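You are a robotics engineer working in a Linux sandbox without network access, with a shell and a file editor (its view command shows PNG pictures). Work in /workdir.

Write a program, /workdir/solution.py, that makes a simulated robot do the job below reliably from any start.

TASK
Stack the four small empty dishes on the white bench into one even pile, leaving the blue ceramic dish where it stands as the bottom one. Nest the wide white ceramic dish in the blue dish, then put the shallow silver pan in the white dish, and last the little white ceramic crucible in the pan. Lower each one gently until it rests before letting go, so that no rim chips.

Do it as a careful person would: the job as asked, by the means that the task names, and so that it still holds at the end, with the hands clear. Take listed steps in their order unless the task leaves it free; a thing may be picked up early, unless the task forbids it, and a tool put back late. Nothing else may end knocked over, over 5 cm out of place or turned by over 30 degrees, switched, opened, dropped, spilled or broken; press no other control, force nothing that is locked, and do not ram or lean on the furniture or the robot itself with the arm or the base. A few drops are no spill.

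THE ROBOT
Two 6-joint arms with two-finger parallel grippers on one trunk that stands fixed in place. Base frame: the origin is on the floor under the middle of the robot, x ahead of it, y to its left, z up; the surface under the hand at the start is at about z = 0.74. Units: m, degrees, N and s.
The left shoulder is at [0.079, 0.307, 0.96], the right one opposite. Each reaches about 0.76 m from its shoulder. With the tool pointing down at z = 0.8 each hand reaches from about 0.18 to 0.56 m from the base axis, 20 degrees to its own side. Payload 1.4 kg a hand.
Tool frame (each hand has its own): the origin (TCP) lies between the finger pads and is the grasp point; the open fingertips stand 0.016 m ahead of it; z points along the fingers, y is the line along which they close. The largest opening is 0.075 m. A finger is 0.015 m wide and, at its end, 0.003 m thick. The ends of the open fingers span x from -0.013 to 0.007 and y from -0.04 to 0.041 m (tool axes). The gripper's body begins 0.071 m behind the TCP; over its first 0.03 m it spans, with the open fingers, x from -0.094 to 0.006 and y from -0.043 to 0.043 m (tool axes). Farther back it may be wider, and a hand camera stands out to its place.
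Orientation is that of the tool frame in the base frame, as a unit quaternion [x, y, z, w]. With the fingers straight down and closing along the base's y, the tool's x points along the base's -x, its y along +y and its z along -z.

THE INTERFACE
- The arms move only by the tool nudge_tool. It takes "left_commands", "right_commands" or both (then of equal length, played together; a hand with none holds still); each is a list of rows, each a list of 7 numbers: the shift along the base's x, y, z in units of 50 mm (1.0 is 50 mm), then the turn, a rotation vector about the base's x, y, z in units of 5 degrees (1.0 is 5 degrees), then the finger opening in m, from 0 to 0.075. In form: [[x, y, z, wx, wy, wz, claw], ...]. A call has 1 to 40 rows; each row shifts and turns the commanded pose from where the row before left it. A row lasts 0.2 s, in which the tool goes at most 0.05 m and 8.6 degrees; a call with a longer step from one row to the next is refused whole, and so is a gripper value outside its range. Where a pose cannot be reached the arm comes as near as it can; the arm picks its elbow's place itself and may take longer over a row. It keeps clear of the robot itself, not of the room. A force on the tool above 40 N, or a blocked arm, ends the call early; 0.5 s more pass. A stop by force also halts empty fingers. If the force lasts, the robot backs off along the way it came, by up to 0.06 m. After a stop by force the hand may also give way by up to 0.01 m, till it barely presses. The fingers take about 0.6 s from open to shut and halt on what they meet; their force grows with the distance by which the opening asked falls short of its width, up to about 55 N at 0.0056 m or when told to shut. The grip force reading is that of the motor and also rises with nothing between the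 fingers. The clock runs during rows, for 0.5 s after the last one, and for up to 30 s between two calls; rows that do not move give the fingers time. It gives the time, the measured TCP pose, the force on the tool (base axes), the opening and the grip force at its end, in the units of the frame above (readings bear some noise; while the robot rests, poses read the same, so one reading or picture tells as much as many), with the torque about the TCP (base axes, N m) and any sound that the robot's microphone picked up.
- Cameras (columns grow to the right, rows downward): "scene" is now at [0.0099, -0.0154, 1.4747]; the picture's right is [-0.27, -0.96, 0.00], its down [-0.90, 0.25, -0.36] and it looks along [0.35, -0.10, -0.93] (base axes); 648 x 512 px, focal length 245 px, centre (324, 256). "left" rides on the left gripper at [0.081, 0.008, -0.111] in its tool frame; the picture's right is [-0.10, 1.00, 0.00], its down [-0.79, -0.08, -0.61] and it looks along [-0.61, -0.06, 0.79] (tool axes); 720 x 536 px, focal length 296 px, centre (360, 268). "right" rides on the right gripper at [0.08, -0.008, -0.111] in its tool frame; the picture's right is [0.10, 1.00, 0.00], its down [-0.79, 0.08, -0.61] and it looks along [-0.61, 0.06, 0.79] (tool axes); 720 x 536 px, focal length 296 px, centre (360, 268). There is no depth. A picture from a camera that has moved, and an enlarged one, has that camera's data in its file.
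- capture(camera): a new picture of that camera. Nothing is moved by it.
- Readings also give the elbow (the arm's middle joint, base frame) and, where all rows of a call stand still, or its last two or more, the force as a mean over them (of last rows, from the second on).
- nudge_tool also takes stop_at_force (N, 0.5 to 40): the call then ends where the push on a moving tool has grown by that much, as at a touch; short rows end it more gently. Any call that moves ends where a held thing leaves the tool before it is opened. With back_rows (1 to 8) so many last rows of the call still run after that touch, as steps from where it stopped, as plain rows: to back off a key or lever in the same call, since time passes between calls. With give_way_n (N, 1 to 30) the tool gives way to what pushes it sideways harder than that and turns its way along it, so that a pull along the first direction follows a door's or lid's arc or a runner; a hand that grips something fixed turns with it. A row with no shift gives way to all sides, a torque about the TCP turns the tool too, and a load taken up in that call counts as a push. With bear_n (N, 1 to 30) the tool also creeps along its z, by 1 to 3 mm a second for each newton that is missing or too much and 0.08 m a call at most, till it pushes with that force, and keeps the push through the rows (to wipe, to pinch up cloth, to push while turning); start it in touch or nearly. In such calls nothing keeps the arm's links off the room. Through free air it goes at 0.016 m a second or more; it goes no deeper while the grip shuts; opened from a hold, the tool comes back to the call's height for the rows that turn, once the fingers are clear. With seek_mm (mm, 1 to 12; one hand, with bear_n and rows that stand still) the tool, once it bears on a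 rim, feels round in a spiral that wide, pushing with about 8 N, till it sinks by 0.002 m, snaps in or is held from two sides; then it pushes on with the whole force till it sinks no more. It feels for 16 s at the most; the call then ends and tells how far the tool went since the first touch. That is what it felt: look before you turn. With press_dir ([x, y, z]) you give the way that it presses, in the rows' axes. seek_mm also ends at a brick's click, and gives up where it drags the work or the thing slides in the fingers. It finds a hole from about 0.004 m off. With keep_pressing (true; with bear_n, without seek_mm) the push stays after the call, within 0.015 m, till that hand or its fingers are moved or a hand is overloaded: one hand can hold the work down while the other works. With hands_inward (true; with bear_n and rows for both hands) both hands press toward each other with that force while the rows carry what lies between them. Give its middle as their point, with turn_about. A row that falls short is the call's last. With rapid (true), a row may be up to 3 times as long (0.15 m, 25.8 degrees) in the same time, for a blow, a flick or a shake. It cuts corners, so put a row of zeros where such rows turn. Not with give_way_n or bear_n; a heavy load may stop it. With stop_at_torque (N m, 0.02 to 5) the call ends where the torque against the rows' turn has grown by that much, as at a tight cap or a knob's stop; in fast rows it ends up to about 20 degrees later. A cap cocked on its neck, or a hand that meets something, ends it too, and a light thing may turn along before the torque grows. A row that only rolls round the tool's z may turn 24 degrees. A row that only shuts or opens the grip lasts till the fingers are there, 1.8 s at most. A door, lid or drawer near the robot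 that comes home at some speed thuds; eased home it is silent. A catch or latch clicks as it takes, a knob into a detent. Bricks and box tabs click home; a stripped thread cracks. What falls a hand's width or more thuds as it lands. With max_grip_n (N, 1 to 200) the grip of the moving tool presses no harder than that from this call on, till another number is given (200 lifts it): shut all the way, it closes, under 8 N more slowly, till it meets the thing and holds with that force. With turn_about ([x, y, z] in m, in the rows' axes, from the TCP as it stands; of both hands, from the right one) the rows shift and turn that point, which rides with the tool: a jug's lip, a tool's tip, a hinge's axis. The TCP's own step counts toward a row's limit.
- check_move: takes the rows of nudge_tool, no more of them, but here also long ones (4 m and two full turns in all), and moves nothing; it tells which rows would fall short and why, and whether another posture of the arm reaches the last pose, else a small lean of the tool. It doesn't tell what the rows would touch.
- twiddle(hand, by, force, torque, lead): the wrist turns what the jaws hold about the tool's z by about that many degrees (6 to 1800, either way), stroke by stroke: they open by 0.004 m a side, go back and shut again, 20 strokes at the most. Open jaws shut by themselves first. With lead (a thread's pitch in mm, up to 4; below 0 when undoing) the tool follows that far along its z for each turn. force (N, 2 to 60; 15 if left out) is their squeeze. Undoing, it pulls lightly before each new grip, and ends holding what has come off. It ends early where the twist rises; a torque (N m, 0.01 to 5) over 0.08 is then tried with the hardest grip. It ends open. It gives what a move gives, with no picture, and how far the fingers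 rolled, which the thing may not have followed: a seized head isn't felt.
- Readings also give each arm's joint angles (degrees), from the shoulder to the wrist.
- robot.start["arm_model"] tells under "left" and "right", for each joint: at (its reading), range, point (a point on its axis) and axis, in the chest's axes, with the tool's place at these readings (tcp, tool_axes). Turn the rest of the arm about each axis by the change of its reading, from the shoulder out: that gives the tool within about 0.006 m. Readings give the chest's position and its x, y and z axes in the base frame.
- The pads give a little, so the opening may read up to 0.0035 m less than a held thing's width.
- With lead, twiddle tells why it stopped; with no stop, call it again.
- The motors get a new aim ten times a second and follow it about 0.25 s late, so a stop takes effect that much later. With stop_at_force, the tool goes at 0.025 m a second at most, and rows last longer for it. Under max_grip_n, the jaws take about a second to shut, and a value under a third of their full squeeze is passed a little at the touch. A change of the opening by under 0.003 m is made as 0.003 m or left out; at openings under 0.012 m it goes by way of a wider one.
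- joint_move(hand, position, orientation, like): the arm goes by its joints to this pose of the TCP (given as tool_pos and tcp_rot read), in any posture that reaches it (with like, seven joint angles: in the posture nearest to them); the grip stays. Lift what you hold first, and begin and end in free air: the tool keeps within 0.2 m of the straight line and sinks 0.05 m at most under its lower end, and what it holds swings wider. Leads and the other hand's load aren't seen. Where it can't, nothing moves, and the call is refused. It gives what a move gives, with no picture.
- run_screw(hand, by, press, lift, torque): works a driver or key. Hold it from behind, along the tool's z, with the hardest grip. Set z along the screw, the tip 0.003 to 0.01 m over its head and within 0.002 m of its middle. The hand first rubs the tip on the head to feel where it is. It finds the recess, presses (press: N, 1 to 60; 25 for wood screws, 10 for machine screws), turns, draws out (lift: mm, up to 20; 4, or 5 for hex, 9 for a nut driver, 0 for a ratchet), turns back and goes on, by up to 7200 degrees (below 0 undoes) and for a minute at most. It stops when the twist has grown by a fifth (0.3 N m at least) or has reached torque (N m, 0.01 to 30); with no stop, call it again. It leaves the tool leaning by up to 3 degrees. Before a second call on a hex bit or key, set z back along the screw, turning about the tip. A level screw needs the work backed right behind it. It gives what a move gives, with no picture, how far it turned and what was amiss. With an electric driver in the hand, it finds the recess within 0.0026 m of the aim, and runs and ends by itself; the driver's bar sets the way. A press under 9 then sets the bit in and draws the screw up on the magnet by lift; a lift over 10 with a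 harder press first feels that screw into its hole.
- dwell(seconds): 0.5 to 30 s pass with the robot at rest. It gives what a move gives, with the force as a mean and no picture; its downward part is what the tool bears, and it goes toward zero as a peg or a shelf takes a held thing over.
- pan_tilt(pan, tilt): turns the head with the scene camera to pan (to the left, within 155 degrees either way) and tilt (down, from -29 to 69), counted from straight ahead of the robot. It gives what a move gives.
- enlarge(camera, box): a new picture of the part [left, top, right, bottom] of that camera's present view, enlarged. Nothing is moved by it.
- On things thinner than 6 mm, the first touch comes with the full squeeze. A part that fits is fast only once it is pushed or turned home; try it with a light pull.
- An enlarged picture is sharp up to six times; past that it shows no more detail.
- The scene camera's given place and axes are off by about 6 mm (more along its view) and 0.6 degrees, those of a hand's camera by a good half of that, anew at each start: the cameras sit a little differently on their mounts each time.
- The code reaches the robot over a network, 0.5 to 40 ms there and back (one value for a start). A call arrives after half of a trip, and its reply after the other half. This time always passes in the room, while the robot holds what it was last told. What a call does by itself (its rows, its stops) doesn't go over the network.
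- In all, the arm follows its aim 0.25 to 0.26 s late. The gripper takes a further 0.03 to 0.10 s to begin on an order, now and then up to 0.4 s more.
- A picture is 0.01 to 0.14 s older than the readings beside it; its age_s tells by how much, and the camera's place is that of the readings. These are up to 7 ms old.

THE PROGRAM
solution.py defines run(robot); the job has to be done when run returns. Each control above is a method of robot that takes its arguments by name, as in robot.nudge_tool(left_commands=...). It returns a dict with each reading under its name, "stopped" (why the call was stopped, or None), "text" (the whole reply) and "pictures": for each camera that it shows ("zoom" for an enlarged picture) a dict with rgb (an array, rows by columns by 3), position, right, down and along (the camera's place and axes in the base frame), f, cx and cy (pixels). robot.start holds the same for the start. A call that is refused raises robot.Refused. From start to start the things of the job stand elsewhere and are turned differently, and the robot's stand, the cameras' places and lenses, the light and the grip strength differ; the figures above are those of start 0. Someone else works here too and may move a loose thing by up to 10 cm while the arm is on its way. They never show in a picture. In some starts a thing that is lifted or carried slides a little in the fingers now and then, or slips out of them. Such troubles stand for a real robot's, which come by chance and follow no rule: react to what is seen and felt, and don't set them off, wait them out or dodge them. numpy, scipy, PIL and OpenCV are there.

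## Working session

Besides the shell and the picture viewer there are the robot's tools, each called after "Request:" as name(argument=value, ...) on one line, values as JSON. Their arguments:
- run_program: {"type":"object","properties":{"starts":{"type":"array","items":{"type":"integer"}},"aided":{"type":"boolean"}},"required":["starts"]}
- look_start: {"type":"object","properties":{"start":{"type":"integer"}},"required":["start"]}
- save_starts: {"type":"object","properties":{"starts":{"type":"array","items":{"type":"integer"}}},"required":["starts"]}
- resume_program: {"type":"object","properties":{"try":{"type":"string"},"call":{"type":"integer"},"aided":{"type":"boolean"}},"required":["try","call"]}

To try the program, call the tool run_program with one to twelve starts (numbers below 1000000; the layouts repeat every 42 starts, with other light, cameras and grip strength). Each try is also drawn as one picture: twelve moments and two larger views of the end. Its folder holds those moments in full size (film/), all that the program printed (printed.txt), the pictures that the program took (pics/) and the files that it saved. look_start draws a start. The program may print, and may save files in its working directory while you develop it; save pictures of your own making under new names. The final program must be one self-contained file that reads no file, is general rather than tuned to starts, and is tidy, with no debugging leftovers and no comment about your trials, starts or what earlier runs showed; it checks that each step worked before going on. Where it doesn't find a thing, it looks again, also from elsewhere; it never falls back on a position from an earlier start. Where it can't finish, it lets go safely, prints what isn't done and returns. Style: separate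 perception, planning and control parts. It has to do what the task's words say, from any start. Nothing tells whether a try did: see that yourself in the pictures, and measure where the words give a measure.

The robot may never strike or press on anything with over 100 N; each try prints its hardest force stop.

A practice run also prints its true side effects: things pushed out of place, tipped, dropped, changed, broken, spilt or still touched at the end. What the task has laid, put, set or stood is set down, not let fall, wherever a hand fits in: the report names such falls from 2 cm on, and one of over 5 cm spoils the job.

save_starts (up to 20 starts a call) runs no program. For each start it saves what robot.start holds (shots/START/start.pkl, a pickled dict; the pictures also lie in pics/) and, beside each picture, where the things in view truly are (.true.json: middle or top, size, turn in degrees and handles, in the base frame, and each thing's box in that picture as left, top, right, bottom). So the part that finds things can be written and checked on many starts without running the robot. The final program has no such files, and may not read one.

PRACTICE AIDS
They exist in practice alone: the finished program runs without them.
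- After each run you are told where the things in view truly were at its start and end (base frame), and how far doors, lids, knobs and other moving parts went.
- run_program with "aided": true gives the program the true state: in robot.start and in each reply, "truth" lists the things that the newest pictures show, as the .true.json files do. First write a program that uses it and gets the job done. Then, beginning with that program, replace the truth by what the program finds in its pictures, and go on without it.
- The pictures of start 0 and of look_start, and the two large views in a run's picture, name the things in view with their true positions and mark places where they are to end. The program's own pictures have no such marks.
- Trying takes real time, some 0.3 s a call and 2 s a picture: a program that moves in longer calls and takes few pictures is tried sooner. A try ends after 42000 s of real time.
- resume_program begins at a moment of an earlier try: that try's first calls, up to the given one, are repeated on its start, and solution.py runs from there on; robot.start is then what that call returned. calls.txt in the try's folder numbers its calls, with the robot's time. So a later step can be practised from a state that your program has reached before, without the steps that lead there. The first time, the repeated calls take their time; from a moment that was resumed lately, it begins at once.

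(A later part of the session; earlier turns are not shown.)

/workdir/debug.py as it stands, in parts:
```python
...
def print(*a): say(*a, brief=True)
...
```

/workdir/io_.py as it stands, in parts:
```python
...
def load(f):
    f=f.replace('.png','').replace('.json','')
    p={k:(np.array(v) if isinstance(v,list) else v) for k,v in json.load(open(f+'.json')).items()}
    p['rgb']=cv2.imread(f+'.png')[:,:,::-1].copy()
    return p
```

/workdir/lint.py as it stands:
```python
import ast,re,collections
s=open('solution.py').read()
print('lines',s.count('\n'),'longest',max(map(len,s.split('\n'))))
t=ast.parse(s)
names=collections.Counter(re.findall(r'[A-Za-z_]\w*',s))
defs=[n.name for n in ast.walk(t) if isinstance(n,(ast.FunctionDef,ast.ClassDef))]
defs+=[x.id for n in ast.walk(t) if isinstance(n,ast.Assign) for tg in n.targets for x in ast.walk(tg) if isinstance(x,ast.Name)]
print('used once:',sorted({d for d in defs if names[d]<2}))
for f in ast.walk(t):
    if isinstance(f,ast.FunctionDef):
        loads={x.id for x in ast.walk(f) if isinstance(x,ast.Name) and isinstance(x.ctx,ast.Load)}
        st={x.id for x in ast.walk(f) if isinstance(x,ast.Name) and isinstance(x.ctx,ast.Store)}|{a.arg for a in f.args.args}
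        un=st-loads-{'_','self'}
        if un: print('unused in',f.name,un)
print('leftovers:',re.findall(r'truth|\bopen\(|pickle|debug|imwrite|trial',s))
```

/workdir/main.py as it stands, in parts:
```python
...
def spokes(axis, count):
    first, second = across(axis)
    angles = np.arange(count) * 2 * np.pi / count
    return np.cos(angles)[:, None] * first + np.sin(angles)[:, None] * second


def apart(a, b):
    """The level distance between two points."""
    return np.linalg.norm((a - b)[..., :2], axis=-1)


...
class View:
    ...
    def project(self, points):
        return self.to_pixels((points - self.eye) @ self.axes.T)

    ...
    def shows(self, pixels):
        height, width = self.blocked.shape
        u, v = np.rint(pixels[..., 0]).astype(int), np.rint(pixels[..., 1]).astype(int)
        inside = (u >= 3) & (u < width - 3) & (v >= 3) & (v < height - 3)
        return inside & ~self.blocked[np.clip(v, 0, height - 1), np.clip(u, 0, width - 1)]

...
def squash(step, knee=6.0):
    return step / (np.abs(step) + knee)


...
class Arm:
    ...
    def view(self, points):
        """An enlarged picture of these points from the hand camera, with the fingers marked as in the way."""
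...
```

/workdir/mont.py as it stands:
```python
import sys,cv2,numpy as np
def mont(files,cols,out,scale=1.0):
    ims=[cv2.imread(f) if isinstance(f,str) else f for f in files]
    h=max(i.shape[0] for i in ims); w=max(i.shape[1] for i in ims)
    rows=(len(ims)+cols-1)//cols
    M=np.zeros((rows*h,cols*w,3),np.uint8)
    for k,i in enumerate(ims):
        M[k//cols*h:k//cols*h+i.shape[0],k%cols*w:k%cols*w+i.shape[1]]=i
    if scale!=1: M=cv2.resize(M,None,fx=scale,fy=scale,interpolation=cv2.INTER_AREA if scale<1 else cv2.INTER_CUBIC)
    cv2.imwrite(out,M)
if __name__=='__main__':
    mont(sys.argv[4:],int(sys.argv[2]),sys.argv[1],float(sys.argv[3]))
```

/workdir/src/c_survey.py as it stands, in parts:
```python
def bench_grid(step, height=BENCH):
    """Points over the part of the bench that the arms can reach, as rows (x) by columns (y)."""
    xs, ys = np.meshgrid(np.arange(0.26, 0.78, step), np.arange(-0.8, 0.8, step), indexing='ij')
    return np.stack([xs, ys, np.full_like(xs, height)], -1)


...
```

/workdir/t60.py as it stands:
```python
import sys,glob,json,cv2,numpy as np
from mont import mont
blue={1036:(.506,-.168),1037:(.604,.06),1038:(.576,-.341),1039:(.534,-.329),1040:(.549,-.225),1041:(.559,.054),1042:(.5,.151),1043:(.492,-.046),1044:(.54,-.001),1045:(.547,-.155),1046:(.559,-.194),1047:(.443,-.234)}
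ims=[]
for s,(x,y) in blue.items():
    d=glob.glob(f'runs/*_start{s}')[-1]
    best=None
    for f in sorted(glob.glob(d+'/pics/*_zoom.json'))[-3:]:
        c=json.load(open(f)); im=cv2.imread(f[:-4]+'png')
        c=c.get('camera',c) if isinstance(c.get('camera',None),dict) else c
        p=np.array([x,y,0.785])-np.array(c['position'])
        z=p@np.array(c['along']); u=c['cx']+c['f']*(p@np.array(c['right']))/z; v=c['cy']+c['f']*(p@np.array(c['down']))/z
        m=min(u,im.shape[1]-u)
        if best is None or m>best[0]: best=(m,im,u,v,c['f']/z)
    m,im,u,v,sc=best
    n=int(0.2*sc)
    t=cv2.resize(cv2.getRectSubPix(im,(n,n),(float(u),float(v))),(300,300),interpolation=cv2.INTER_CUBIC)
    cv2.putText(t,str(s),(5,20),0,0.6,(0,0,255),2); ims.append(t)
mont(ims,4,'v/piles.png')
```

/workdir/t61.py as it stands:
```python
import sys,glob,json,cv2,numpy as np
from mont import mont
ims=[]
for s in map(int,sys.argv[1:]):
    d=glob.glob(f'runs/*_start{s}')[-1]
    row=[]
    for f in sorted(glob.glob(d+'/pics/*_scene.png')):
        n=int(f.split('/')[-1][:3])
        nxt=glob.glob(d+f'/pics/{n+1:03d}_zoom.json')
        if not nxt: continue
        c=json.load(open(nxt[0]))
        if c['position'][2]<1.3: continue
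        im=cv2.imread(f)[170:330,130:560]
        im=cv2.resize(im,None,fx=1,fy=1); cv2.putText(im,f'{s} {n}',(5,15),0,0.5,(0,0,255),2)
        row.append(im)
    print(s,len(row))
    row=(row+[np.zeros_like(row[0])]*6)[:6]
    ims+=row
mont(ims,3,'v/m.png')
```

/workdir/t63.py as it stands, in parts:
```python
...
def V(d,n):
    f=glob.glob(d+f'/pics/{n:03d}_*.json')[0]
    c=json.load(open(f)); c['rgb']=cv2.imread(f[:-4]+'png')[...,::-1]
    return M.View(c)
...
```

```bash
cd /workdir && cat > t64.py <<'EOF'
from t63 import *
from scipy import ndimage
def peaks(view,shape,variant,step=0.0015):
    plane=M.bench_grid(step,M.BENCH+shape.height)
    plane=plane[:,view.shows(view.project(plane)).any(0)]
    colours,shown=view.colours(plane),view.shows(view.project(plane))
    parts=[]
    for edge in shape.edges[:2]:
        sx,sy=np.gradient(cv2.GaussianBlur(colours@np.float32(edge.tint),(0,0),0.7))
        for rad in ([edge.radius] if edge is shape.edges[0] else [edge.radius]):
            tot=np.zeros((4,*shown.shape),np.float32)
            for i,(x,y,_) in enumerate(M.spokes(M.UP,40)):
                votes=np.float32(M.squash(-2.5*(sx*x+sy*y))*shown)
                inward=np.float32([[1,0,-y*rad/step],[0,1,-x*rad/step]])
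                tot[((i+2)//5)%4]+=edge.weight*cv2.warpAffine(votes,inward,votes.shape[::-1])
            parts.append(tot)
    a,b=parts
    out={}
    for name,t in dict(base=(a+b).sum(0),dark=b.sum(0),half=(0.5*a+b).sum(0),ways=(a+b).sum(0)+2*(a+b).min(0),darkways=b.sum(0)+2*b.min(0),halfways=(0.5*a+b).sum(0)+2*(0.5*a+b).min(0)).items():
        p=np.argwhere(t==ndimage.maximum_filter(t,9)); p=p[np.argsort(-t[tuple(p.T)])[:40]]
        out[name]=(plane[tuple(p.T)],t[tuple(p.T)])
    return out
def job(e):
    d,n,rows=e
    b=max(rows,key=lambda r:r[3]); res={}
    for k in {r[0] for r in rows if np.linalg.norm(r[2]-b[2])<0.02}:
        for name,(c,t) in peaks(V(d,n+1+k),M.PAN,0).items():
            hit=np.nonzero(M.apart(c,b[2])<0.004)[0]
            rank=hit[0] if len(hit) else 40
            other=t[M.apart(c,b[2])>0.012][0]
            res[name]=min(res.get(name,(99,0)),(int(rank),-float(t[rank]/other) if rank<40 else 0))
    return d,n,res
if __name__=='__main__':
    import collections
    res=Pool(2).map(job,pickle.load(open('t63.pkl','rb')),4)
    for name in res[0][2]:
        print(name,sorted(collections.Counter(r[2][name][0] for r in res).items()),np.sort([-r[2][name][1] for r in res])[[0,1,2,4,9,19,100]].round(2))
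EOF
time OMP_NUM_THREADS=1 OPENBLAS_NUM_THREADS=1 python3 t64.py
```

```text
base [(0, 192), (1, 1), (3, 2), (5, 1), (6, 1), (9, 1), (14, 1), (40, 1)] [0.   0.77 0.8  0.86 1.04 1.31 1.79]
dark [(1, 3), (4, 1), (40, 196)] [0. 0. 0. 0. 0. 0. 0.]
half [(0, 72), (1, 33), (2, 1), (6, 1), (15, 1), (40, 92)] [0.   0.   0.   0.   0.   0.   1.06]
ways [(0, 184), (1, 4), (3, 1), (5, 1), (7, 1), (9, 1), (17, 1), (21, 1), (28, 1), (40, 5)] [0.   0.   0.   0.   0.82 1.1  1.64]
darkways [(1, 2), (2, 1), (4, 2), (40, 195)] [0. 0. 0. 0. 0. 0. 0.]
halfways [(0, 42), (1, 49), (3, 1), (5, 1), (10, 1), (40, 106)] [0. 0. 0. 0. 0. 0. 0.]
real	0m26.202s
user	0m47.765s
sys	0m2.966s
```

Request:
run_program(starts=[1033,1048,1049,1050,1051,1052,1053,1054,1055,1056,1057,1058])

```text
start 1033: the program ran to its end; ended at 374 s after 236 calls; force stops 0; side effects: none; picture: runs/050_start1033/film.png
truly, at the start (base frame, m): etching dish middle [0.578, 0.058, 0.755], turned -162.0 degrees; rinsing dish middle [0.605, -0.171, 0.76], turned 131.0 degrees; weighing pan middle [0.539, -0.35, 0.748], turned -27.0 degrees; crucible middle [0.604, 0.189, 0.76], turned -72.0 degrees; lower grip lever middle [0.692, -0.181, 0.872], turned to 0.0 degrees (shut 0.0, open 55.0); upper grip lever middle [0.692, -0.378, 0.922], turned to 0.0 degrees (shut 0.0, open 55.0); upper left grip jaw middle [0.738, -0.264, 0.995], slid to 0.0 (shut 0.0, open 0.003); upper right grip jaw middle [0.738, -0.295, 0.995], slid to 0.0 (shut 0.0, open 0.003); lower left grip jaw middle [0.738, -0.264, 0.859], slid to 0.0 (shut 0.0, open 0.003)
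truly, at the end (base frame, m): etching dish middle [0.604, -0.17, 0.782], turned 169.0 degrees; rinsing dish middle [0.603, -0.17, 0.76], turned 131.0 degrees; weighing pan middle [0.605, -0.17, 0.778], turned -20.0 degrees; crucible middle [0.605, -0.169, 0.795], turned -70.0 degrees
truly, parts that move: lower grip lever turns from 0 (shut) to 55 (open) degrees: 0 at the start, 0 to 0 on the way, 0 at the end; upper grip lever turns from 0 (shut) to 55 (open) degrees: 0 at the start, 0 to 0 on the way, 0 at the end; upper left grip jaw slides from 0 (shut) to 3 (open) mm: 0 at the start, 0 to 0 on the way, 0 at the end; upper right grip jaw slides from 0 (shut) to 3 (open) mm: 0 at the start, 0 to 0 on the way, 0 at the end; lower left grip jaw slides from 0 (shut) to 3 (open) mm: 0 at the start, 0 to 0 on the way, 0 at the end; belt tension lever turns from 0 (shut) to 40 (open) degrees: -0 at the start, -0 to -0 on the way, -0 at the end; sanding disc turns from 0 (shut) to 360 (open) degrees: 0 at the start, 0 to 0 on the way, 0 at the end; belt sander power switch turns from 0 (shut) to 24 (open) degrees: -0 at the start, -0 to -0 on the way, -0 at the end
The four dishes are in one even pile.

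start 1048: the program ran to its end; ended at 290 s after 193 calls; force stops 0; side effects: none; picture: runs/050_start1048/film.png
truly, at the start (base frame, m): etching dish middle [0.555, -0.081, 0.755], turned -84.0 degrees; rinsing dish middle [0.449, -0.295, 0.76], turned -3.0 degrees; weighing pan middle [0.579, -0.395, 0.748], turned 179.0 degrees; crucible middle [0.478, 0.165, 0.76], turned -60.0 degrees; lower grip lever middle [0.642, -0.231, 0.872], turned to 0.0 degrees (shut 0.0, open 55.0); upper grip lever middle [0.642, -0.428, 0.922], turned to 0.0 degrees (shut 0.0, open 55.0); upper left grip jaw middle [0.688, -0.314, 0.995], slid to 0.0 (shut 0.0, open 0.003); upper right grip jaw middle [0.688, -0.345, 0.995], slid to 0.0 (shut 0.0, open 0.003); lower left grip jaw middle [0.688, -0.314, 0.859], slid to 0.0 (shut 0.0, open 0.003); lower right grip jaw middle [0.688, -0.345, 0.859], slid to 0.0 (shut 0.0, open 0.003); crosshead middle [0.692, -0.335, 1.219], slid to -0.0 (shut 0.0, open 0.28)
truly, at the end (base frame, m): etching dish middle [0.451, -0.295, 0.778], turned -105.0 degrees; rinsing dish middle [0.451, -0.295, 0.76], turned -3.0 degrees; weighing pan middle [0.454, -0.294, 0.774], turned -166.0 degrees; crucible middle [0.452, -0.295, 0.791], turned -112.0 degrees
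truly, parts that move: lower grip lever turns from 0 (shut) to 55 (open) degrees: 0 at the start, 0 to 0 on the way, 0 at the end; upper grip lever turns from 0 (shut) to 55 (open) degrees: 0 at the start, 0 to 0 on the way, 0 at the end; upper left grip jaw slides from 0 (shut) to 3 (open) mm: 0 at the start, 0 to 0 on the way, 0 at the end; upper right grip jaw slides from 0 (shut) to 3 (open) mm: 0 at the start, 0 to 0 on the way, 0 at the end; lower left grip jaw slides from 0 (shut) to 3 (open) mm: 0 at the start, 0 to 0 on the way, 0 at the end; lower right grip jaw slides from 0 (shut) to 3 (open) mm: 0 at the start, 0 to 0 on the way, 0 at the end; crosshead slides from 0 (shut) to 280 (open) mm: -0 at the start, -0 to -0 on the way, -0 at the end; test speed dial turns from 0 (shut) to 240 (open) degrees: 120 at the start, 120 to 120 on the way, 120 at the end
The four dishes are in one even pile.

start 1049: the program ran to its end; ended at 265 s after 176 calls; force stops 0; side effects: none; picture: runs/050_start1049/film.png
truly, at the start (base frame, m): etching dish middle [0.518, -0.019, 0.755], turned 82.0 degrees; rinsing dish middle [0.46, -0.21, 0.76], turned -161.0 degrees; weighing pan middle [0.44, -0.365, 0.748], turned -128.0 degrees; crucible middle [0.527, 0.133, 0.76], turned 59.0 degrees; lower grip lever middle [0.642, -0.231, 0.872], turned to 0.0 degrees (shut 0.0, open 55.0); sanding disc middle [0.685, 0.445, 0.965], turned to 0.0 degrees (shut 0.0, open 360.0); upper grip lever middle [0.642, -0.428, 0.922], turned to 0.0 degrees (shut 0.0, open 55.0); upper left grip jaw middle [0.688, -0.314, 0.995], slid to 0.0 (shut 0.0, open 0.003); upper right grip jaw middle [0.688, -0.345, 0.995], slid to 0.0 (shut 0.0, open 0.003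); lower left grip jaw middle [0.688, -0.314, 0.859], slid to 0.0 (shut 0.0, open 0.003); lower right grip jaw middle [0.688, -0.345, 0.859], slid to 0.0 (shut 0.0, open 0.003)
truly, at the end (base frame, m): etching dish middle [0.461, -0.21, 0.779], turned 68.0 degrees; rinsing dish middle [0.461, -0.21, 0.76], turned -162.0 degrees; weighing pan middle [0.464, -0.21, 0.775], turned -101.0 degrees; crucible middle [0.461, -0.211, 0.791], turned 48.0 degrees; upper grip lever middle [0.642, -0.428, 0.922], turned to 0.0 degrees (shut 0.0, open 55.0)
truly, parts that move: lower grip lever turns from 0 (shut) to 55 (open) degrees: 0 at the start, 0 to 0 on the way, 0 at the end; sanding disc turns from 0 (shut) to 360 (open) degrees: 0 at the start, 0 to 0 on the way, 0 at the end; upper grip lever turns from 0 (shut) to 55 (open) degrees: 0 at the start, 0 to 0 on the way, 0 at the end; upper left grip jaw slides from 0 (shut) to 3 (open) mm: 0 at the start, 0 to 0 on the way, 0 at the end; upper right grip jaw slides from 0 (shut) to 3 (open) mm: 0 at the start, 0 to 0 on the way, 0 at the end; lower left grip jaw slides from 0 (shut) to 3 (open) mm: 0 at the start, 0 to 0 on the way, 0 at the end; lower right grip jaw slides from 0 (shut) to 3 (open) mm: 0 at the start, 0 to 0 on the way, 0 at the end; test speed dial turns from 0 (shut) to 240 (open) degrees: 120 at the start, 120 to 120 on the way, 120 at the end
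The four dishes are in one even pile.

start 1050: the program ran to its end; ended at 366 s after 218 calls; force stops 0; side effects: none; picture: runs/050_start1050/film.png
truly, at the start (base frame, m): etching dish middle [0.402, 0.08, 0.755], turned 170.0 degrees; rinsing dish middle [0.486, -0.155, 0.76], turned -118.0 degrees; weighing pan middle [0.375, -0.393, 0.748], turned -153.0 degrees; crucible middle [0.465, 0.193, 0.76], turned 143.0 degrees; lower grip lever middle [0.592, -0.231, 0.872], turned to 0.0 degrees (shut 0.0, open 55.0); upper left grip jaw middle [0.638, -0.314, 0.995], slid to 0.0 (shut 0.0, open 0.003); upper right grip jaw middle [0.638, -0.345, 0.995], slid to 0.0 (shut 0.0, open 0.003); sanding disc middle [0.635, 0.445, 0.965], turned to 0.0 degrees (shut 0.0, open 360.0); upper grip lever middle [0.592, -0.428, 0.922], turned to 0.0 degrees (shut 0.0, open 55.0); lower left grip jaw middle [0.638, -0.314, 0.859], slid to 0.0 (shut 0.0, open 0.003); belt sander power switch middle [0.67, 0.445, 0.799], turned to -0.0 degrees (shut 0.0, open 24.0); crosshead middle [0.642, -0.335, 1.219], slid to -0.0 (shut 0.0, open 0.28); belt tension lever middle [0.692, 0.255, 0.944], turned to -0.0 degrees (shut 0.0, open 40.0)
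truly, at the end (base frame, m): etching dish middle [0.486, -0.156, 0.78], turned 133.0 degrees; rinsing dish middle [0.486, -0.156, 0.76], turned -119.0 degrees; weighing pan middle [0.489, -0.155, 0.777], turned -136.0 degrees; crucible middle [0.486, -0.156, 0.793], turned 162.0 degrees; upper grip lever middle [0.592, -0.428, 0.922], turned to 0.0 degrees (shut 0.0, open 55.0); crosshead down button middle [0.512, -0.742, 0.998], slid to -0.0 (shut 0.0, open 0.004); crosshead up button middle [0.512, -0.742, 1.04], slid to -0.0 (shut 0.0, open 0.004); tensile test button middle [0.512, -0.742, 0.945], slid to -0.0 (shut 0.0, open 0.004); sanding disc middle [0.635, 0.445, 0.965], turned to 0.0 degrees (shut 0.0, open 360.0)
truly, parts that move: lower grip lever turns from 0 (shut) to 55 (open) degrees: 0 at the start, 0 to 0 on the way, 0 at the end; upper left grip jaw slides from 0 (shut) to 3 (open) mm: 0 at the start, 0 to 0 on the way, 0 at the end; upper right grip jaw slides from 0 (shut) to 3 (open) mm: 0 at the start, 0 to 0 on the way, 0 at the end; sanding disc turns from 0 (shut) to 360 (open) degrees: 0 at the start, 0 to 0 on the way, 0 at the end; upper grip lever turns from 0 (shut) to 55 (open) degrees: 0 at the start, 0 to 0 on the way, 0 at the end; lower left grip jaw slides from 0 (shut) to 3 (open) mm: 0 at the start, 0 to 0 on the way, 0 at the end; belt sander power switch turns from 0 (shut) to 24 (open) degrees: -0 at the start, -0 to -0 on the way, -0 at the end; crosshead slides from 0 (shut) to 280 (open) mm: -0 at the start, -0 to -0 on the way, -0 at the end
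Looking again: the right arm stopped: stopped in row 7 (right hand): the held thing left the tool; the commanded pose is now the measured one.
Looking again: the right arm stopped: stopped in row 7 (right hand): the held thing left the tool; the commanded pose is now the measured one.
The four dishes are in one even pile.

start 1051: the program ran to its end; ended at 234 s after 157 calls; force stops 0; side effects: none; picture: runs/050_start1051/film.png
truly, at the start (base frame, m): etching dish middle [0.551, 0.149, 0.755], turned -72.0 degrees; rinsing dish middle [0.56, -0.059, 0.76], turned -72.0 degrees; weighing pan middle [0.483, -0.267, 0.748], turned -141.0 degrees; crucible middle [0.411, 0.229, 0.76], turned 118.0 degrees; lower grip lever middle [0.642, -0.031, 0.872], turned to 0.0 degrees (shut 0.0, open 55.0); upper right grip jaw middle [0.688, -0.145, 0.995], slid to 0.0 (shut 0.0, open 0.003); upper left grip jaw middle [0.688, -0.114, 0.995], slid to 0.0 (shut 0.0, open 0.003); lower right grip jaw middle [0.688, -0.145, 0.859], slid to 0.0 (shut 0.0, open 0.003); lower left grip jaw middle [0.688, -0.114, 0.859], slid to 0.0 (shut 0.0, open 0.003)
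truly, at the end (base frame, m): etching dish middle [0.559, -0.057, 0.781], turned -104.0 degrees; rinsing dish middle [0.559, -0.057, 0.76], turned -72.0 degrees; weighing pan middle [0.56, -0.056, 0.777], turned -114.0 degrees; crucible middle [0.558, -0.056, 0.794], turned 37.0 degrees; crosshead down button middle [0.562, -0.543, 0.998], slid to -0.0 (shut 0.0, open 0.004); crosshead up button middle [0.562, -0.543, 1.04], slid to -0.0 (shut 0.0, open 0.004); tensile test button middle [0.562, -0.543, 0.945], slid to -0.0 (shut 0.0, open 0.004); test speed dial middle [0.558, -0.556, 0.852], turned to 120.0 degrees (shut 0.0, open 240.0); tensile tester main switch middle [0.557, -0.63, 0.848], turned to -0.0 degrees (shut 0.0, open 90.0)
truly, parts that move: lower grip lever turns from 0 (shut) to 55 (open) degrees: 0 at the start, 0 to 0 on the way, 0 at the end; upper right grip jaw slides from 0 (shut) to 3 (open) mm: 0 at the start, 0 to 0 on the way, 0 at the end; upper left grip jaw slides from 0 (shut) to 3 (open) mm: 0 at the start, 0 to 0 on the way, 0 at the end; lower right grip jaw slides from 0 (shut) to 3 (open) mm: 0 at the start, 0 to 0 on the way, 0 at the end; lower left grip jaw slides from 0 (shut) to 3 (open) mm: 0 at the start, 0 to 0 on the way, 0 at the end; crosshead down button slides from 0 (shut) to 4 (open) mm: -0 at the start, -0 to -0 on the way, -0 at the end; crosshead up button slides from 0 (shut) to 4 (open) mm: -0 at the start, -0 to -0 on the way, -0 at the end; test speed dial turns from 0 (shut) to 240 (open) degrees: 120 at the start, 120 to 120 on the way, 120 at the end
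The four dishes are in one even pile.

start 1052: the program ran to its end; ended at 252 s after 169 calls; force stops 0; side effects: none; picture: runs/050_start1052/film.png
truly, at the start (base frame, m): etching dish middle [0.578, 0.11, 0.755], turned -131.0 degrees; rinsing dish middle [0.527, -0.07, 0.76], turned -138.0 degrees; weighing pan middle [0.511, -0.269, 0.748], turned 180.0 degrees; crucible middle [0.615, 0.252, 0.76], turned -129.0 degrees; lower grip lever middle [0.692, -0.181, 0.872], turned to 0.0 degrees (shut 0.0, open 55.0)
truly, at the end (base frame, m): etching dish middle [0.528, -0.072, 0.78], turned -168.0 degrees; rinsing dish middle [0.527, -0.071, 0.76], turned -138.0 degrees; weighing pan middle [0.53, -0.07, 0.776], turned 169.0 degrees; crucible middle [0.528, -0.074, 0.793], turned -141.0 degrees
truly, parts that move: lower grip lever turns from 0 (shut) to 55 (open) degrees: 0 at the start, 0 to 0 on the way, 0 at the end; belt tension lever turns from 0 (shut) to 40 (open) degrees: -0 at the start, -0 to -0 on the way, -0 at the end; sanding disc turns from 0 (shut) to 360 (open) degrees: 0 at the start, 0 to 0 on the way, 0 at the end; belt sander power switch turns from 0 (shut) to 24 (open) degrees: -0 at the start, -0 to -0 on the way, -0 at the end; lower left grip jaw slides from 0 (shut) to 3 (open) mm: 0 at the start, 0 to 0 on the way, 0 at the end; lower right grip jaw slides from 0 (shut) to 3 (open) mm: 0 at the start, 0 to 0 on the way, 0 at the end; upper left grip jaw slides from 0 (shut) to 3 (open) mm: 0 at the start, 0 to 0 on the way, 0 at the end; upper right grip jaw slides from 0 (shut) to 3 (open) mm: 0 at the start, 0 to 0 on the way, 0 at the end
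The four dishes are in one even pile.

start 1053: the program ran to its end; ended at 331 s after 209 calls; force stops 0; side effects: none; picture: runs/050_start1053/film.png
truly, at the start (base frame, m): etching dish middle [0.498, 0.138, 0.755], turned -49.0 degrees; rinsing dish middle [0.585, -0.04, 0.76], turned -7.0 degrees; weighing pan middle [0.522, -0.184, 0.748], turned -100.0 degrees; crucible middle [0.456, 0.33, 0.76], turned -155.0 degrees
truly, at the end (base frame, m): etching dish middle [0.585, -0.04, 0.782], turned -73.0 degrees; rinsing dish middle [0.585, -0.04, 0.76], turned -6.0 degrees; weighing pan middle [0.585, -0.039, 0.778], turned -98.0 degrees; crucible middle [0.584, -0.042, 0.795], turned -170.0 degrees
truly, parts that move: lower grip lever turns from 0 (shut) to 55 (open) degrees: 0 at the start, 0 to 0 on the way, 0 at the end; upper grip lever turns from 0 (shut) to 55 (open) degrees: 0 at the start, 0 to 0 on the way, 0 at the end; lower left grip jaw slides from 0 (shut) to 3 (open) mm: 0 at the start, 0 to 0 on the way, 0 at the end; lower right grip jaw slides from 0 (shut) to 3 (open) mm: 0 at the start, 0 to 0 on the way, 0 at the end; upper left grip jaw slides from 0 (shut) to 3 (open) mm: 0 at the start, 0 to 0 on the way, 0 at the end; upper right grip jaw slides from 0 (shut) to 3 (open) mm: 0 at the start, 0 to 0 on the way, 0 at the end; belt tension lever turns from 0 (shut) to 40 (open) degrees: -0 at the start, -0 to -0 on the way, -0 at the end; sanding disc turns from 0 (shut) to 360 (open) degrees: 0 at the start, 0 to 0 on the way, 0 at the end
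The four dishes are in one even pile.

start 1054: the program ran to its end; ended at 218 s after 143 calls; force stops 0; side effects: none; picture: runs/050_start1054/film.png
truly, at the start (base frame, m): etching dish middle [0.494, -0.036, 0.755], turned -64.0 degrees; rinsing dish middle [0.58, -0.218, 0.76], turned -174.0 degrees; weighing pan middle [0.524, -0.5, 0.748], turned -172.0 degrees; crucible middle [0.435, 0.142, 0.76], turned 148.0 degrees; upper grip lever middle [0.642, -0.378, 0.922], turned to 0.0 degrees (shut 0.0, open 55.0); lower grip lever middle [0.642, -0.181, 0.872], turned to 0.0 degrees (shut 0.0, open 55.0); sanding disc middle [0.685, 0.495, 0.965], turned to 0.0 degrees (shut 0.0, open 360.0); upper left grip jaw middle [0.688, -0.264, 0.995], slid to 0.0 (shut 0.0, open 0.003); upper right grip jaw middle [0.688, -0.295, 0.995], slid to 0.0 (shut 0.0, open 0.003); lower left grip jaw middle [0.688, -0.264, 0.859], slid to 0.0 (shut 0.0, open 0.003); lower right grip jaw middle [0.688, -0.295, 0.859], slid to 0.0 (shut 0.0, open 0.003); belt tension lever middle [0.742, 0.305, 0.944], turned to -0.0 degrees (shut 0.0, open 40.0)
truly, at the end (base frame, m): etching dish middle [0.579, -0.22, 0.779], turned -74.0 degrees; rinsing dish middle [0.579, -0.22, 0.76], turned -175.0 degrees; weighing pan middle [0.581, -0.219, 0.775], turned -134.0 degrees; crucible middle [0.58, -0.217, 0.791], turned 130.0 degrees; crosshead down button middle [0.562, -0.693, 0.998], slid to -0.0 (shut 0.0, open 0.004); tensile test button middle [0.562, -0.693, 0.945], slid to -0.0 (shut 0.0, open 0.004); upper grip lever middle [0.642, -0.378, 0.922], turned to 0.0 degrees (shut 0.0, open 55.0)
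truly, parts that move: upper grip lever turns from 0 (shut) to 55 (open) degrees: 0 at the start, 0 to 0 on the way, 0 at the end; lower grip lever turns from 0 (shut) to 55 (open) degrees: 0 at the start, 0 to 0 on the way, -0 at the end; sanding disc turns from 0 (shut) to 360 (open) degrees: 0 at the start, 0 to 0 on the way, 0 at the end; upper left grip jaw slides from 0 (shut) to 3 (open) mm: 0 at the start, 0 to 0 on the way, 0 at the end; upper right grip jaw slides from 0 (shut) to 3 (open) mm: 0 at the start, 0 to 0 on the way, 0 at the end; lower left grip jaw slides from 0 (shut) to 3 (open) mm: 0 at the start, 0 to 0 on the way, 0 at the end; lower right grip jaw slides from 0 (shut) to 3 (open) mm: 0 at the start, 0 to 0 on the way, 0 at the end; belt tension lever turns from 0 (shut) to 40 (open) degrees: -0 at the start, -0 to -0 on the way, -0 at the end
The four dishes are in one even pile.

start 1055: the program ran to its end; ended at 246 s after 169 calls; force stops 0; side effects: none; picture: runs/050_start1055/film.png
truly, at the start (base frame, m): etching dish middle [0.574, 0.094, 0.755], turned 172.0 degrees; rinsing dish middle [0.483, -0.101, 0.76], turned 27.0 degrees; weighing pan middle [0.559, -0.324, 0.748], turned -130.0 degrees; crucible middle [0.446, 0.24, 0.76], turned 62.0 degrees; lower grip lever middle [0.692, -0.281, 0.872], turned to 0.0 degrees (shut 0.0, open 55.0); upper left grip jaw middle [0.738, -0.364, 0.995], slid to 0.0 (shut 0.0, open 0.003); upper right grip jaw middle [0.738, -0.395, 0.995], slid to 0.0 (shut 0.0, open 0.003); upper grip lever middle [0.692, -0.478, 0.922], turned to 0.0 degrees (shut 0.0, open 55.0)
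truly, at the end (base frame, m): etching dish middle [0.482, -0.099, 0.78], turned 151.0 degrees; rinsing dish middle [0.482, -0.099, 0.76], turned 27.0 degrees; weighing pan middle [0.484, -0.097, 0.776], turned -115.0 degrees; crucible middle [0.484, -0.1, 0.793], turned 26.0 degrees
truly, parts that move: lower grip lever turns from 0 (shut) to 55 (open) degrees: 0 at the start, 0 to 0 on the way, 0 at the end; upper left grip jaw slides from 0 (shut) to 3 (open) mm: 0 at the start, 0 to 0 on the way, 0 at the end; upper right grip jaw slides from 0 (shut) to 3 (open) mm: 0 at the start, 0 to 0 on the way, 0 at the end; upper grip lever turns from 0 (shut) to 55 (open) degrees: 0 at the start, 0 to 0 on the way, 0 at the end; sanding disc turns from 0 (shut) to 360 (open) degrees: 0 at the start, 0 to 0 on the way, 0 at the end; belt sander power switch turns from 0 (shut) to 24 (open) degrees: -0 at the start, -0 to -0 on the way, -0 at the end; belt tension lever turns from 0 (shut) to 40 (open) degrees: -0 at the start, -0 to -0 on the way, -0 at the end; lower left grip jaw slides from 0 (shut) to 3 (open) mm: 0 at the start, 0 to 0 on the way, 0 at the end
The four dishes are in one even pile.

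start 1056: the program ran to its end; ended at 273 s after 179 calls; force stops 0; side effects: none; picture: runs/050_start1056/film.png
truly, at the start (base frame, m): etching dish middle [0.464, 0.025, 0.755], turned 86.0 degrees; rinsing dish middle [0.486, -0.178, 0.76], turned -61.0 degrees; weighing pan middle [0.367, -0.367, 0.748], turned 164.0 degrees; crucible middle [0.519, 0.158, 0.76], turned 118.0 degrees; upper grip lever middle [0.592, -0.378, 0.922], turned to 0.0 degrees (shut 0.0, open 55.0); lower grip lever middle [0.592, -0.181, 0.872], turned to 0.0 degrees (shut 0.0, open 55.0); sanding disc middle [0.635, 0.495, 0.965], turned to 0.0 degrees (shut 0.0, open 360.0); upper left grip jaw middle [0.638, -0.264, 0.995], slid to 0.0 (shut 0.0, open 0.003); upper right grip jaw middle [0.638, -0.295, 0.995], slid to 0.0 (shut 0.0, open 0.003); lower left grip jaw middle [0.638, -0.264, 0.859], slid to 0.0 (shut 0.0, open 0.003); lower right grip jaw middle [0.638, -0.295, 0.859], slid to 0.0 (shut 0.0, open 0.003); belt tension lever middle [0.692, 0.305, 0.944], turned to -0.0 degrees (shut 0.0, open 40.0); crosshead middle [0.642, -0.285, 1.219], slid to -0.0 (shut 0.0, open 0.28)
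truly, at the end (base frame, m): etching dish middle [0.487, -0.179, 0.78], turned 72.0 degrees; rinsing dish middle [0.487, -0.179, 0.76], turned -61.0 degrees; weighing pan middle [0.488, -0.179, 0.776], turned 150.0 degrees; crucible middle [0.484, -0.181, 0.793], turned 113.0 degrees; upper grip lever middle [0.592, -0.378, 0.922], turned to 0.0 degrees (shut 0.0, open 55.0); crosshead down button middle [0.512, -0.693, 0.998], slid to -0.0 (shut 0.0, open 0.004); tensile test button middle [0.512, -0.693, 0.945], slid to -0.0 (shut 0.0, open 0.004); test speed dial middle [0.508, -0.706, 0.852], turned to 120.0 degrees (shut 0.0, open 240.0); sanding disc middle [0.635, 0.495, 0.965], turned to 0.0 degrees (shut 0.0, open 360.0); upper right grip jaw middle [0.638, -0.295, 0.995], slid to 0.0 (shut 0.0, open 0.003)
truly, parts that move: upper grip lever turns from 0 (shut) to 55 (open) degrees: 0 at the start, 0 to 0 on the way, 0 at the end; lower grip lever turns from 0 (shut) to 55 (open) degrees: 0 at the start, 0 to 0 on the way, 0 at the end; sanding disc turns from 0 (shut) to 360 (open) degrees: 0 at the start, 0 to 0 on the way, 0 at the end; upper left grip jaw slides from 0 (shut) to 3 (open) mm: 0 at the start, 0 to 0 on the way, 0 at the end; upper right grip jaw slides from 0 (shut) to 3 (open) mm: 0 at the start, 0 to 0 on the way, 0 at the end; lower left grip jaw slides from 0 (shut) to 3 (open) mm: 0 at the start, 0 to 0 on the way, 0 at the end; lower right grip jaw slides from 0 (shut) to 3 (open) mm: 0 at the start, 0 to 0 on the way, 0 at the end; belt tension lever turns from 0 (shut) to 40 (open) degrees: -0 at the start, -0 to -0 on the way, -0 at the end
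The four dishes are in one even pile.

start 1057: the program ran to its end; ended at 296 s after 189 calls; force stops 0; side effects: none; picture: runs/050_start1057/film.png
truly, at the start (base frame, m): etching dish middle [0.543, 0.028, 0.755], turned 170.0 degrees; rinsing dish middle [0.553, -0.147, 0.76], turned -154.0 degrees; weighing pan middle [0.42, -0.301, 0.748], turned 36.0 degrees; crucible middle [0.566, 0.23, 0.76], turned -91.0 degrees; lower grip lever middle [0.642, -0.231, 0.872], turned to 0.0 degrees (shut 0.0, open 55.0); upper right grip jaw middle [0.688, -0.345, 0.995], slid to 0.0 (shut 0.0, open 0.003); upper grip lever middle [0.642, -0.428, 0.922], turned to 0.0 degrees (shut 0.0, open 55.0); sanding disc middle [0.685, 0.445, 0.965], turned to 0.0 degrees (shut 0.0, open 360.0)
truly, at the end (base frame, m): etching dish middle [0.551, -0.148, 0.782], turned 142.0 degrees; rinsing dish middle [0.551, -0.148, 0.76], turned -154.0 degrees; weighing pan middle [0.553, -0.148, 0.778], turned 46.0 degrees; crucible middle [0.553, -0.148, 0.795], turned -117.0 degrees
truly, parts that move: lower grip lever turns from 0 (shut) to 55 (open) degrees: 0 at the start, 0 to 0 on the way, 0 at the end; upper right grip jaw slides from 0 (shut) to 3 (open) mm: 0 at the start, 0 to 0 on the way, 0 at the end; upper grip lever turns from 0 (shut) to 55 (open) degrees: 0 at the start, 0 to 0 on the way, 0 at the end; sanding disc turns from 0 (shut) to 360 (open) degrees: 0 at the start, 0 to 0 on the way, 0 at the end; lower right grip jaw slides from 0 (shut) to 3 (open) mm: 0 at the start, 0 to 0 on the way, 0 at the end; lower left grip jaw slides from 0 (shut) to 3 (open) mm: 0 at the start, 0 to 0 on the way, 0 at the end; upper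 left grip jaw slides from 0 (shut) to 3 (open) mm: 0 at the start, 0 to 0 on the way, 0 at the end; test speed dial turns from 0 (shut) to 240 (open) degrees: 120 at the start, 120 to 120 on the way, 120 at the end
Looking again: the pan is not where it was.
The four dishes are in one even pile.

start 1058: the program ran to its end; ended at 308 s after 190 calls; force stops 0; side effects: none; picture: runs/050_start1058/film.png
truly, at the start (base frame, m): etching dish middle [0.544, -0.044, 0.755], turned -9.0 degrees; rinsing dish middle [0.586, -0.269, 0.76], turned 87.0 degrees; weighing pan middle [0.489, -0.516, 0.748], turned -143.0 degrees; crucible middle [0.444, 0.117, 0.76], turned -107.0 degrees; lower grip lever middle [0.692, -0.281, 0.872], turned to 0.0 degrees (shut 0.0, open 55.0); sanding disc middle [0.735, 0.395, 0.965], turned to 0.0 degrees (shut 0.0, open 360.0); upper grip lever middle [0.692, -0.478, 0.922], turned to 0.0 degrees (shut 0.0, open 55.0)
truly, at the end (base frame, m): etching dish middle [0.585, -0.269, 0.782], turned -24.0 degrees; rinsing dish middle [0.586, -0.269, 0.76], turned 87.0 degrees; weighing pan middle [0.587, -0.269, 0.778], turned -139.0 degrees; crucible middle [0.587, -0.268, 0.794], turned -112.0 degrees
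truly, parts that move: lower grip lever turns from 0 (shut) to 55 (open) degrees: 0 at the start, 0 to 0 on the way, 0 at the end; sanding disc turns from 0 (shut) to 360 (open) degrees: 0 at the start, 0 to 0 on the way, 0 at the end; upper grip lever turns from 0 (shut) to 55 (open) degrees: 0 at the start, 0 to 0 on the way, 0 at the end; lower right grip jaw slides from 0 (shut) to 3 (open) mm: 0 at the start, 0 to 0 on the way, 0 at the end; lower left grip jaw slides from 0 (shut) to 3 (open) mm: 0 at the start, 0 to 0 on the way, 0 at the end; upper right grip jaw slides from 0 (shut) to 3 (open) mm: 0 at the start, 0 to 0 on the way, 0 at the end; upper left grip jaw slides from 0 (shut) to 3 (open) mm: 0 at the start, 0 to 0 on the way, 0 at the end; test speed dial turns from 0 (shut) to 240 (open) degrees: 120 at the start, 120 to 120 on the way, 120 at the end
Looking again: the right arm stopped: stopped in row 8 (right hand): the held thing left the tool; the commanded pose is now the measured one.
Looking again: the right arm stopped: stopped in row 4 (right hand): the held thing left the tool; the commanded pose is now the measured one.
The four dishes are in one even pile.
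```

```bash
cd /workdir && cmp solution.py runs/050_start1058/solution.py && echo same && python3 lint.py && cp solution.py good_v5.py
sed -i 's/^blue=.*/blue={1033:(.603,-.17),1048:(.451,-.295),1049:(.461,-.21),1050:(.486,-.156),1051:(.559,-.057),1052:(.527,-.071),1053:(.585,-.04),1054:(.579,-.22),1055:(.482,-.099),1056:(.487,-.179),1057:(.551,-.148),1058:(.586,-.269)}/' t60.py && python3 t60.py
sed -i 's/\*6)\[:6\]/*9)[:9]/' t61.py && python3 t61.py 1050 1058 1057; grep -n -i "open(\|import\|truth" solution.py
```

```text
same
lines 1570 longest 120
used once: []
leftovers: []
1050 7
1058 6
1057 6
9:from contextlib import suppress
10:from dataclasses import dataclass, replace
11:from functools import cache
13:import cv2
14:import numpy as np
15:from scipy import ndimage
16:from scipy.spatial.transform import Rotation
```

View /workdir/v/piles.png

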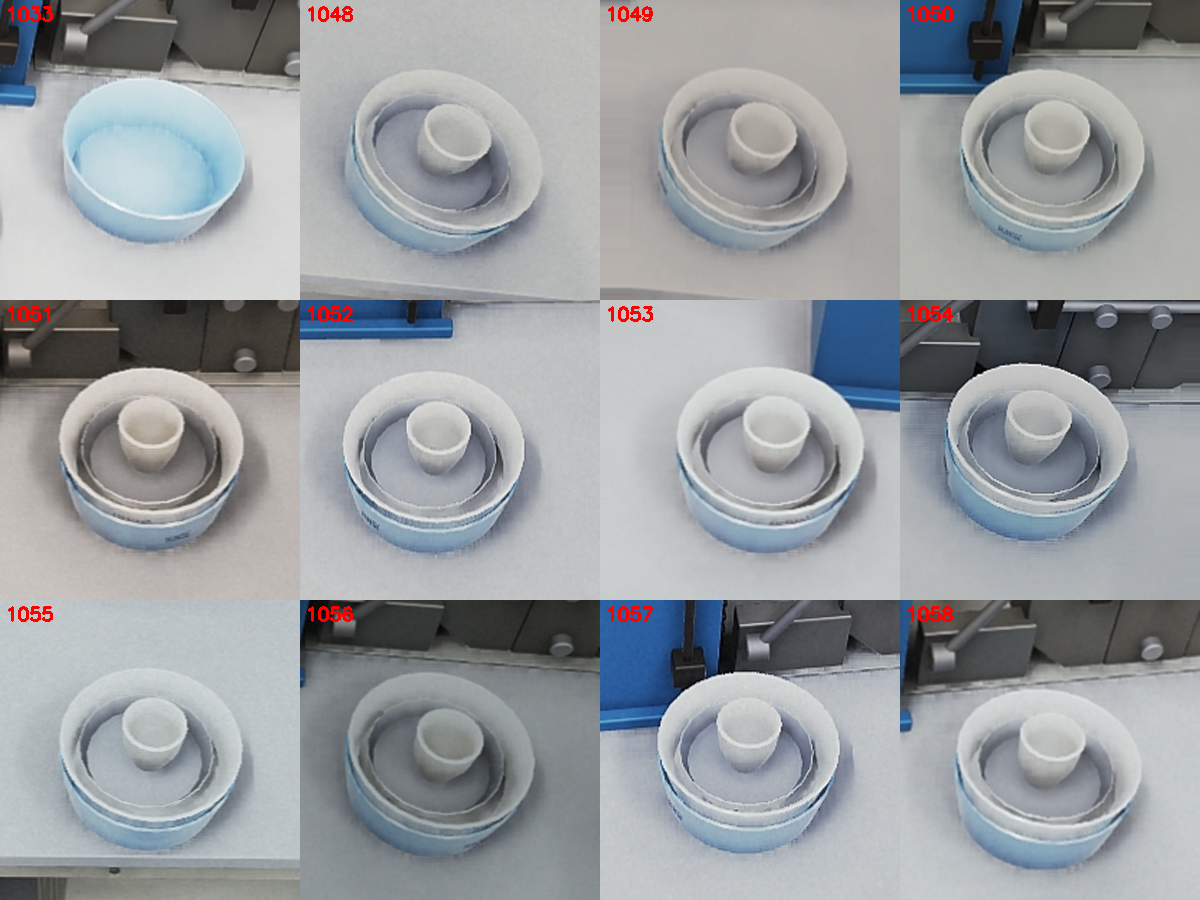

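View /workdir/v/m.png

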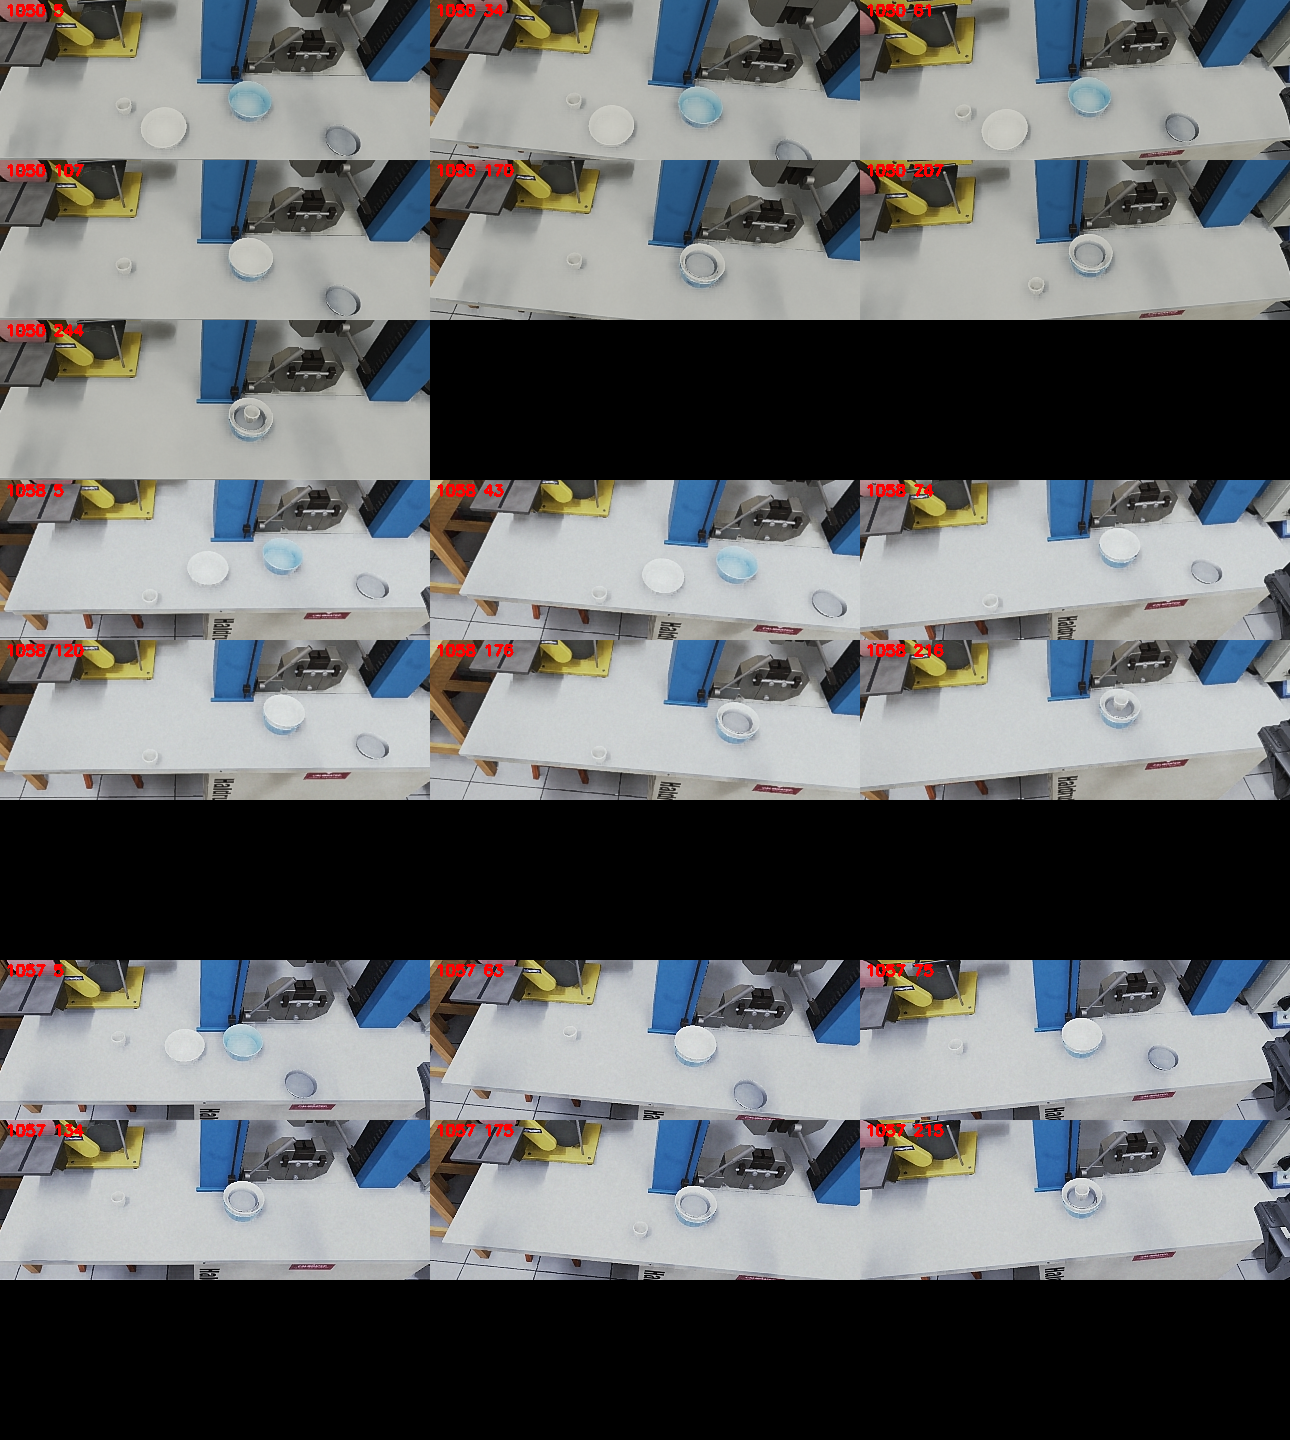

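```bash
cd /workdir && python3 -c "import glob;print(glob.glob('runs/*_start1033'))" && sed -i "s/d=glob.glob(f'runs\/\*_start{s}')\[-1\]/d=sorted(glob.glob(f'runs\/*_start{s}'))[-1]; print(d)/" t60.py && python3 t60.py | head -2 && python3 -c "
import cv2; cv2.imwrite('v/p1033.png',cv2.imread('v/piles.png')[:300,:300])"
```

```text
['runs/048_start1033', 'runs/050_start1033', 'runs/047_start1033']
runs/050_start1033
runs/050_start1048
```

View /workdir/v/p1033.png

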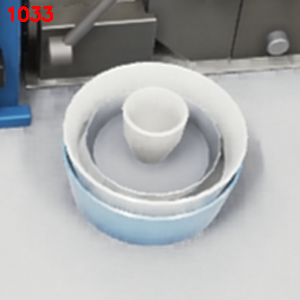

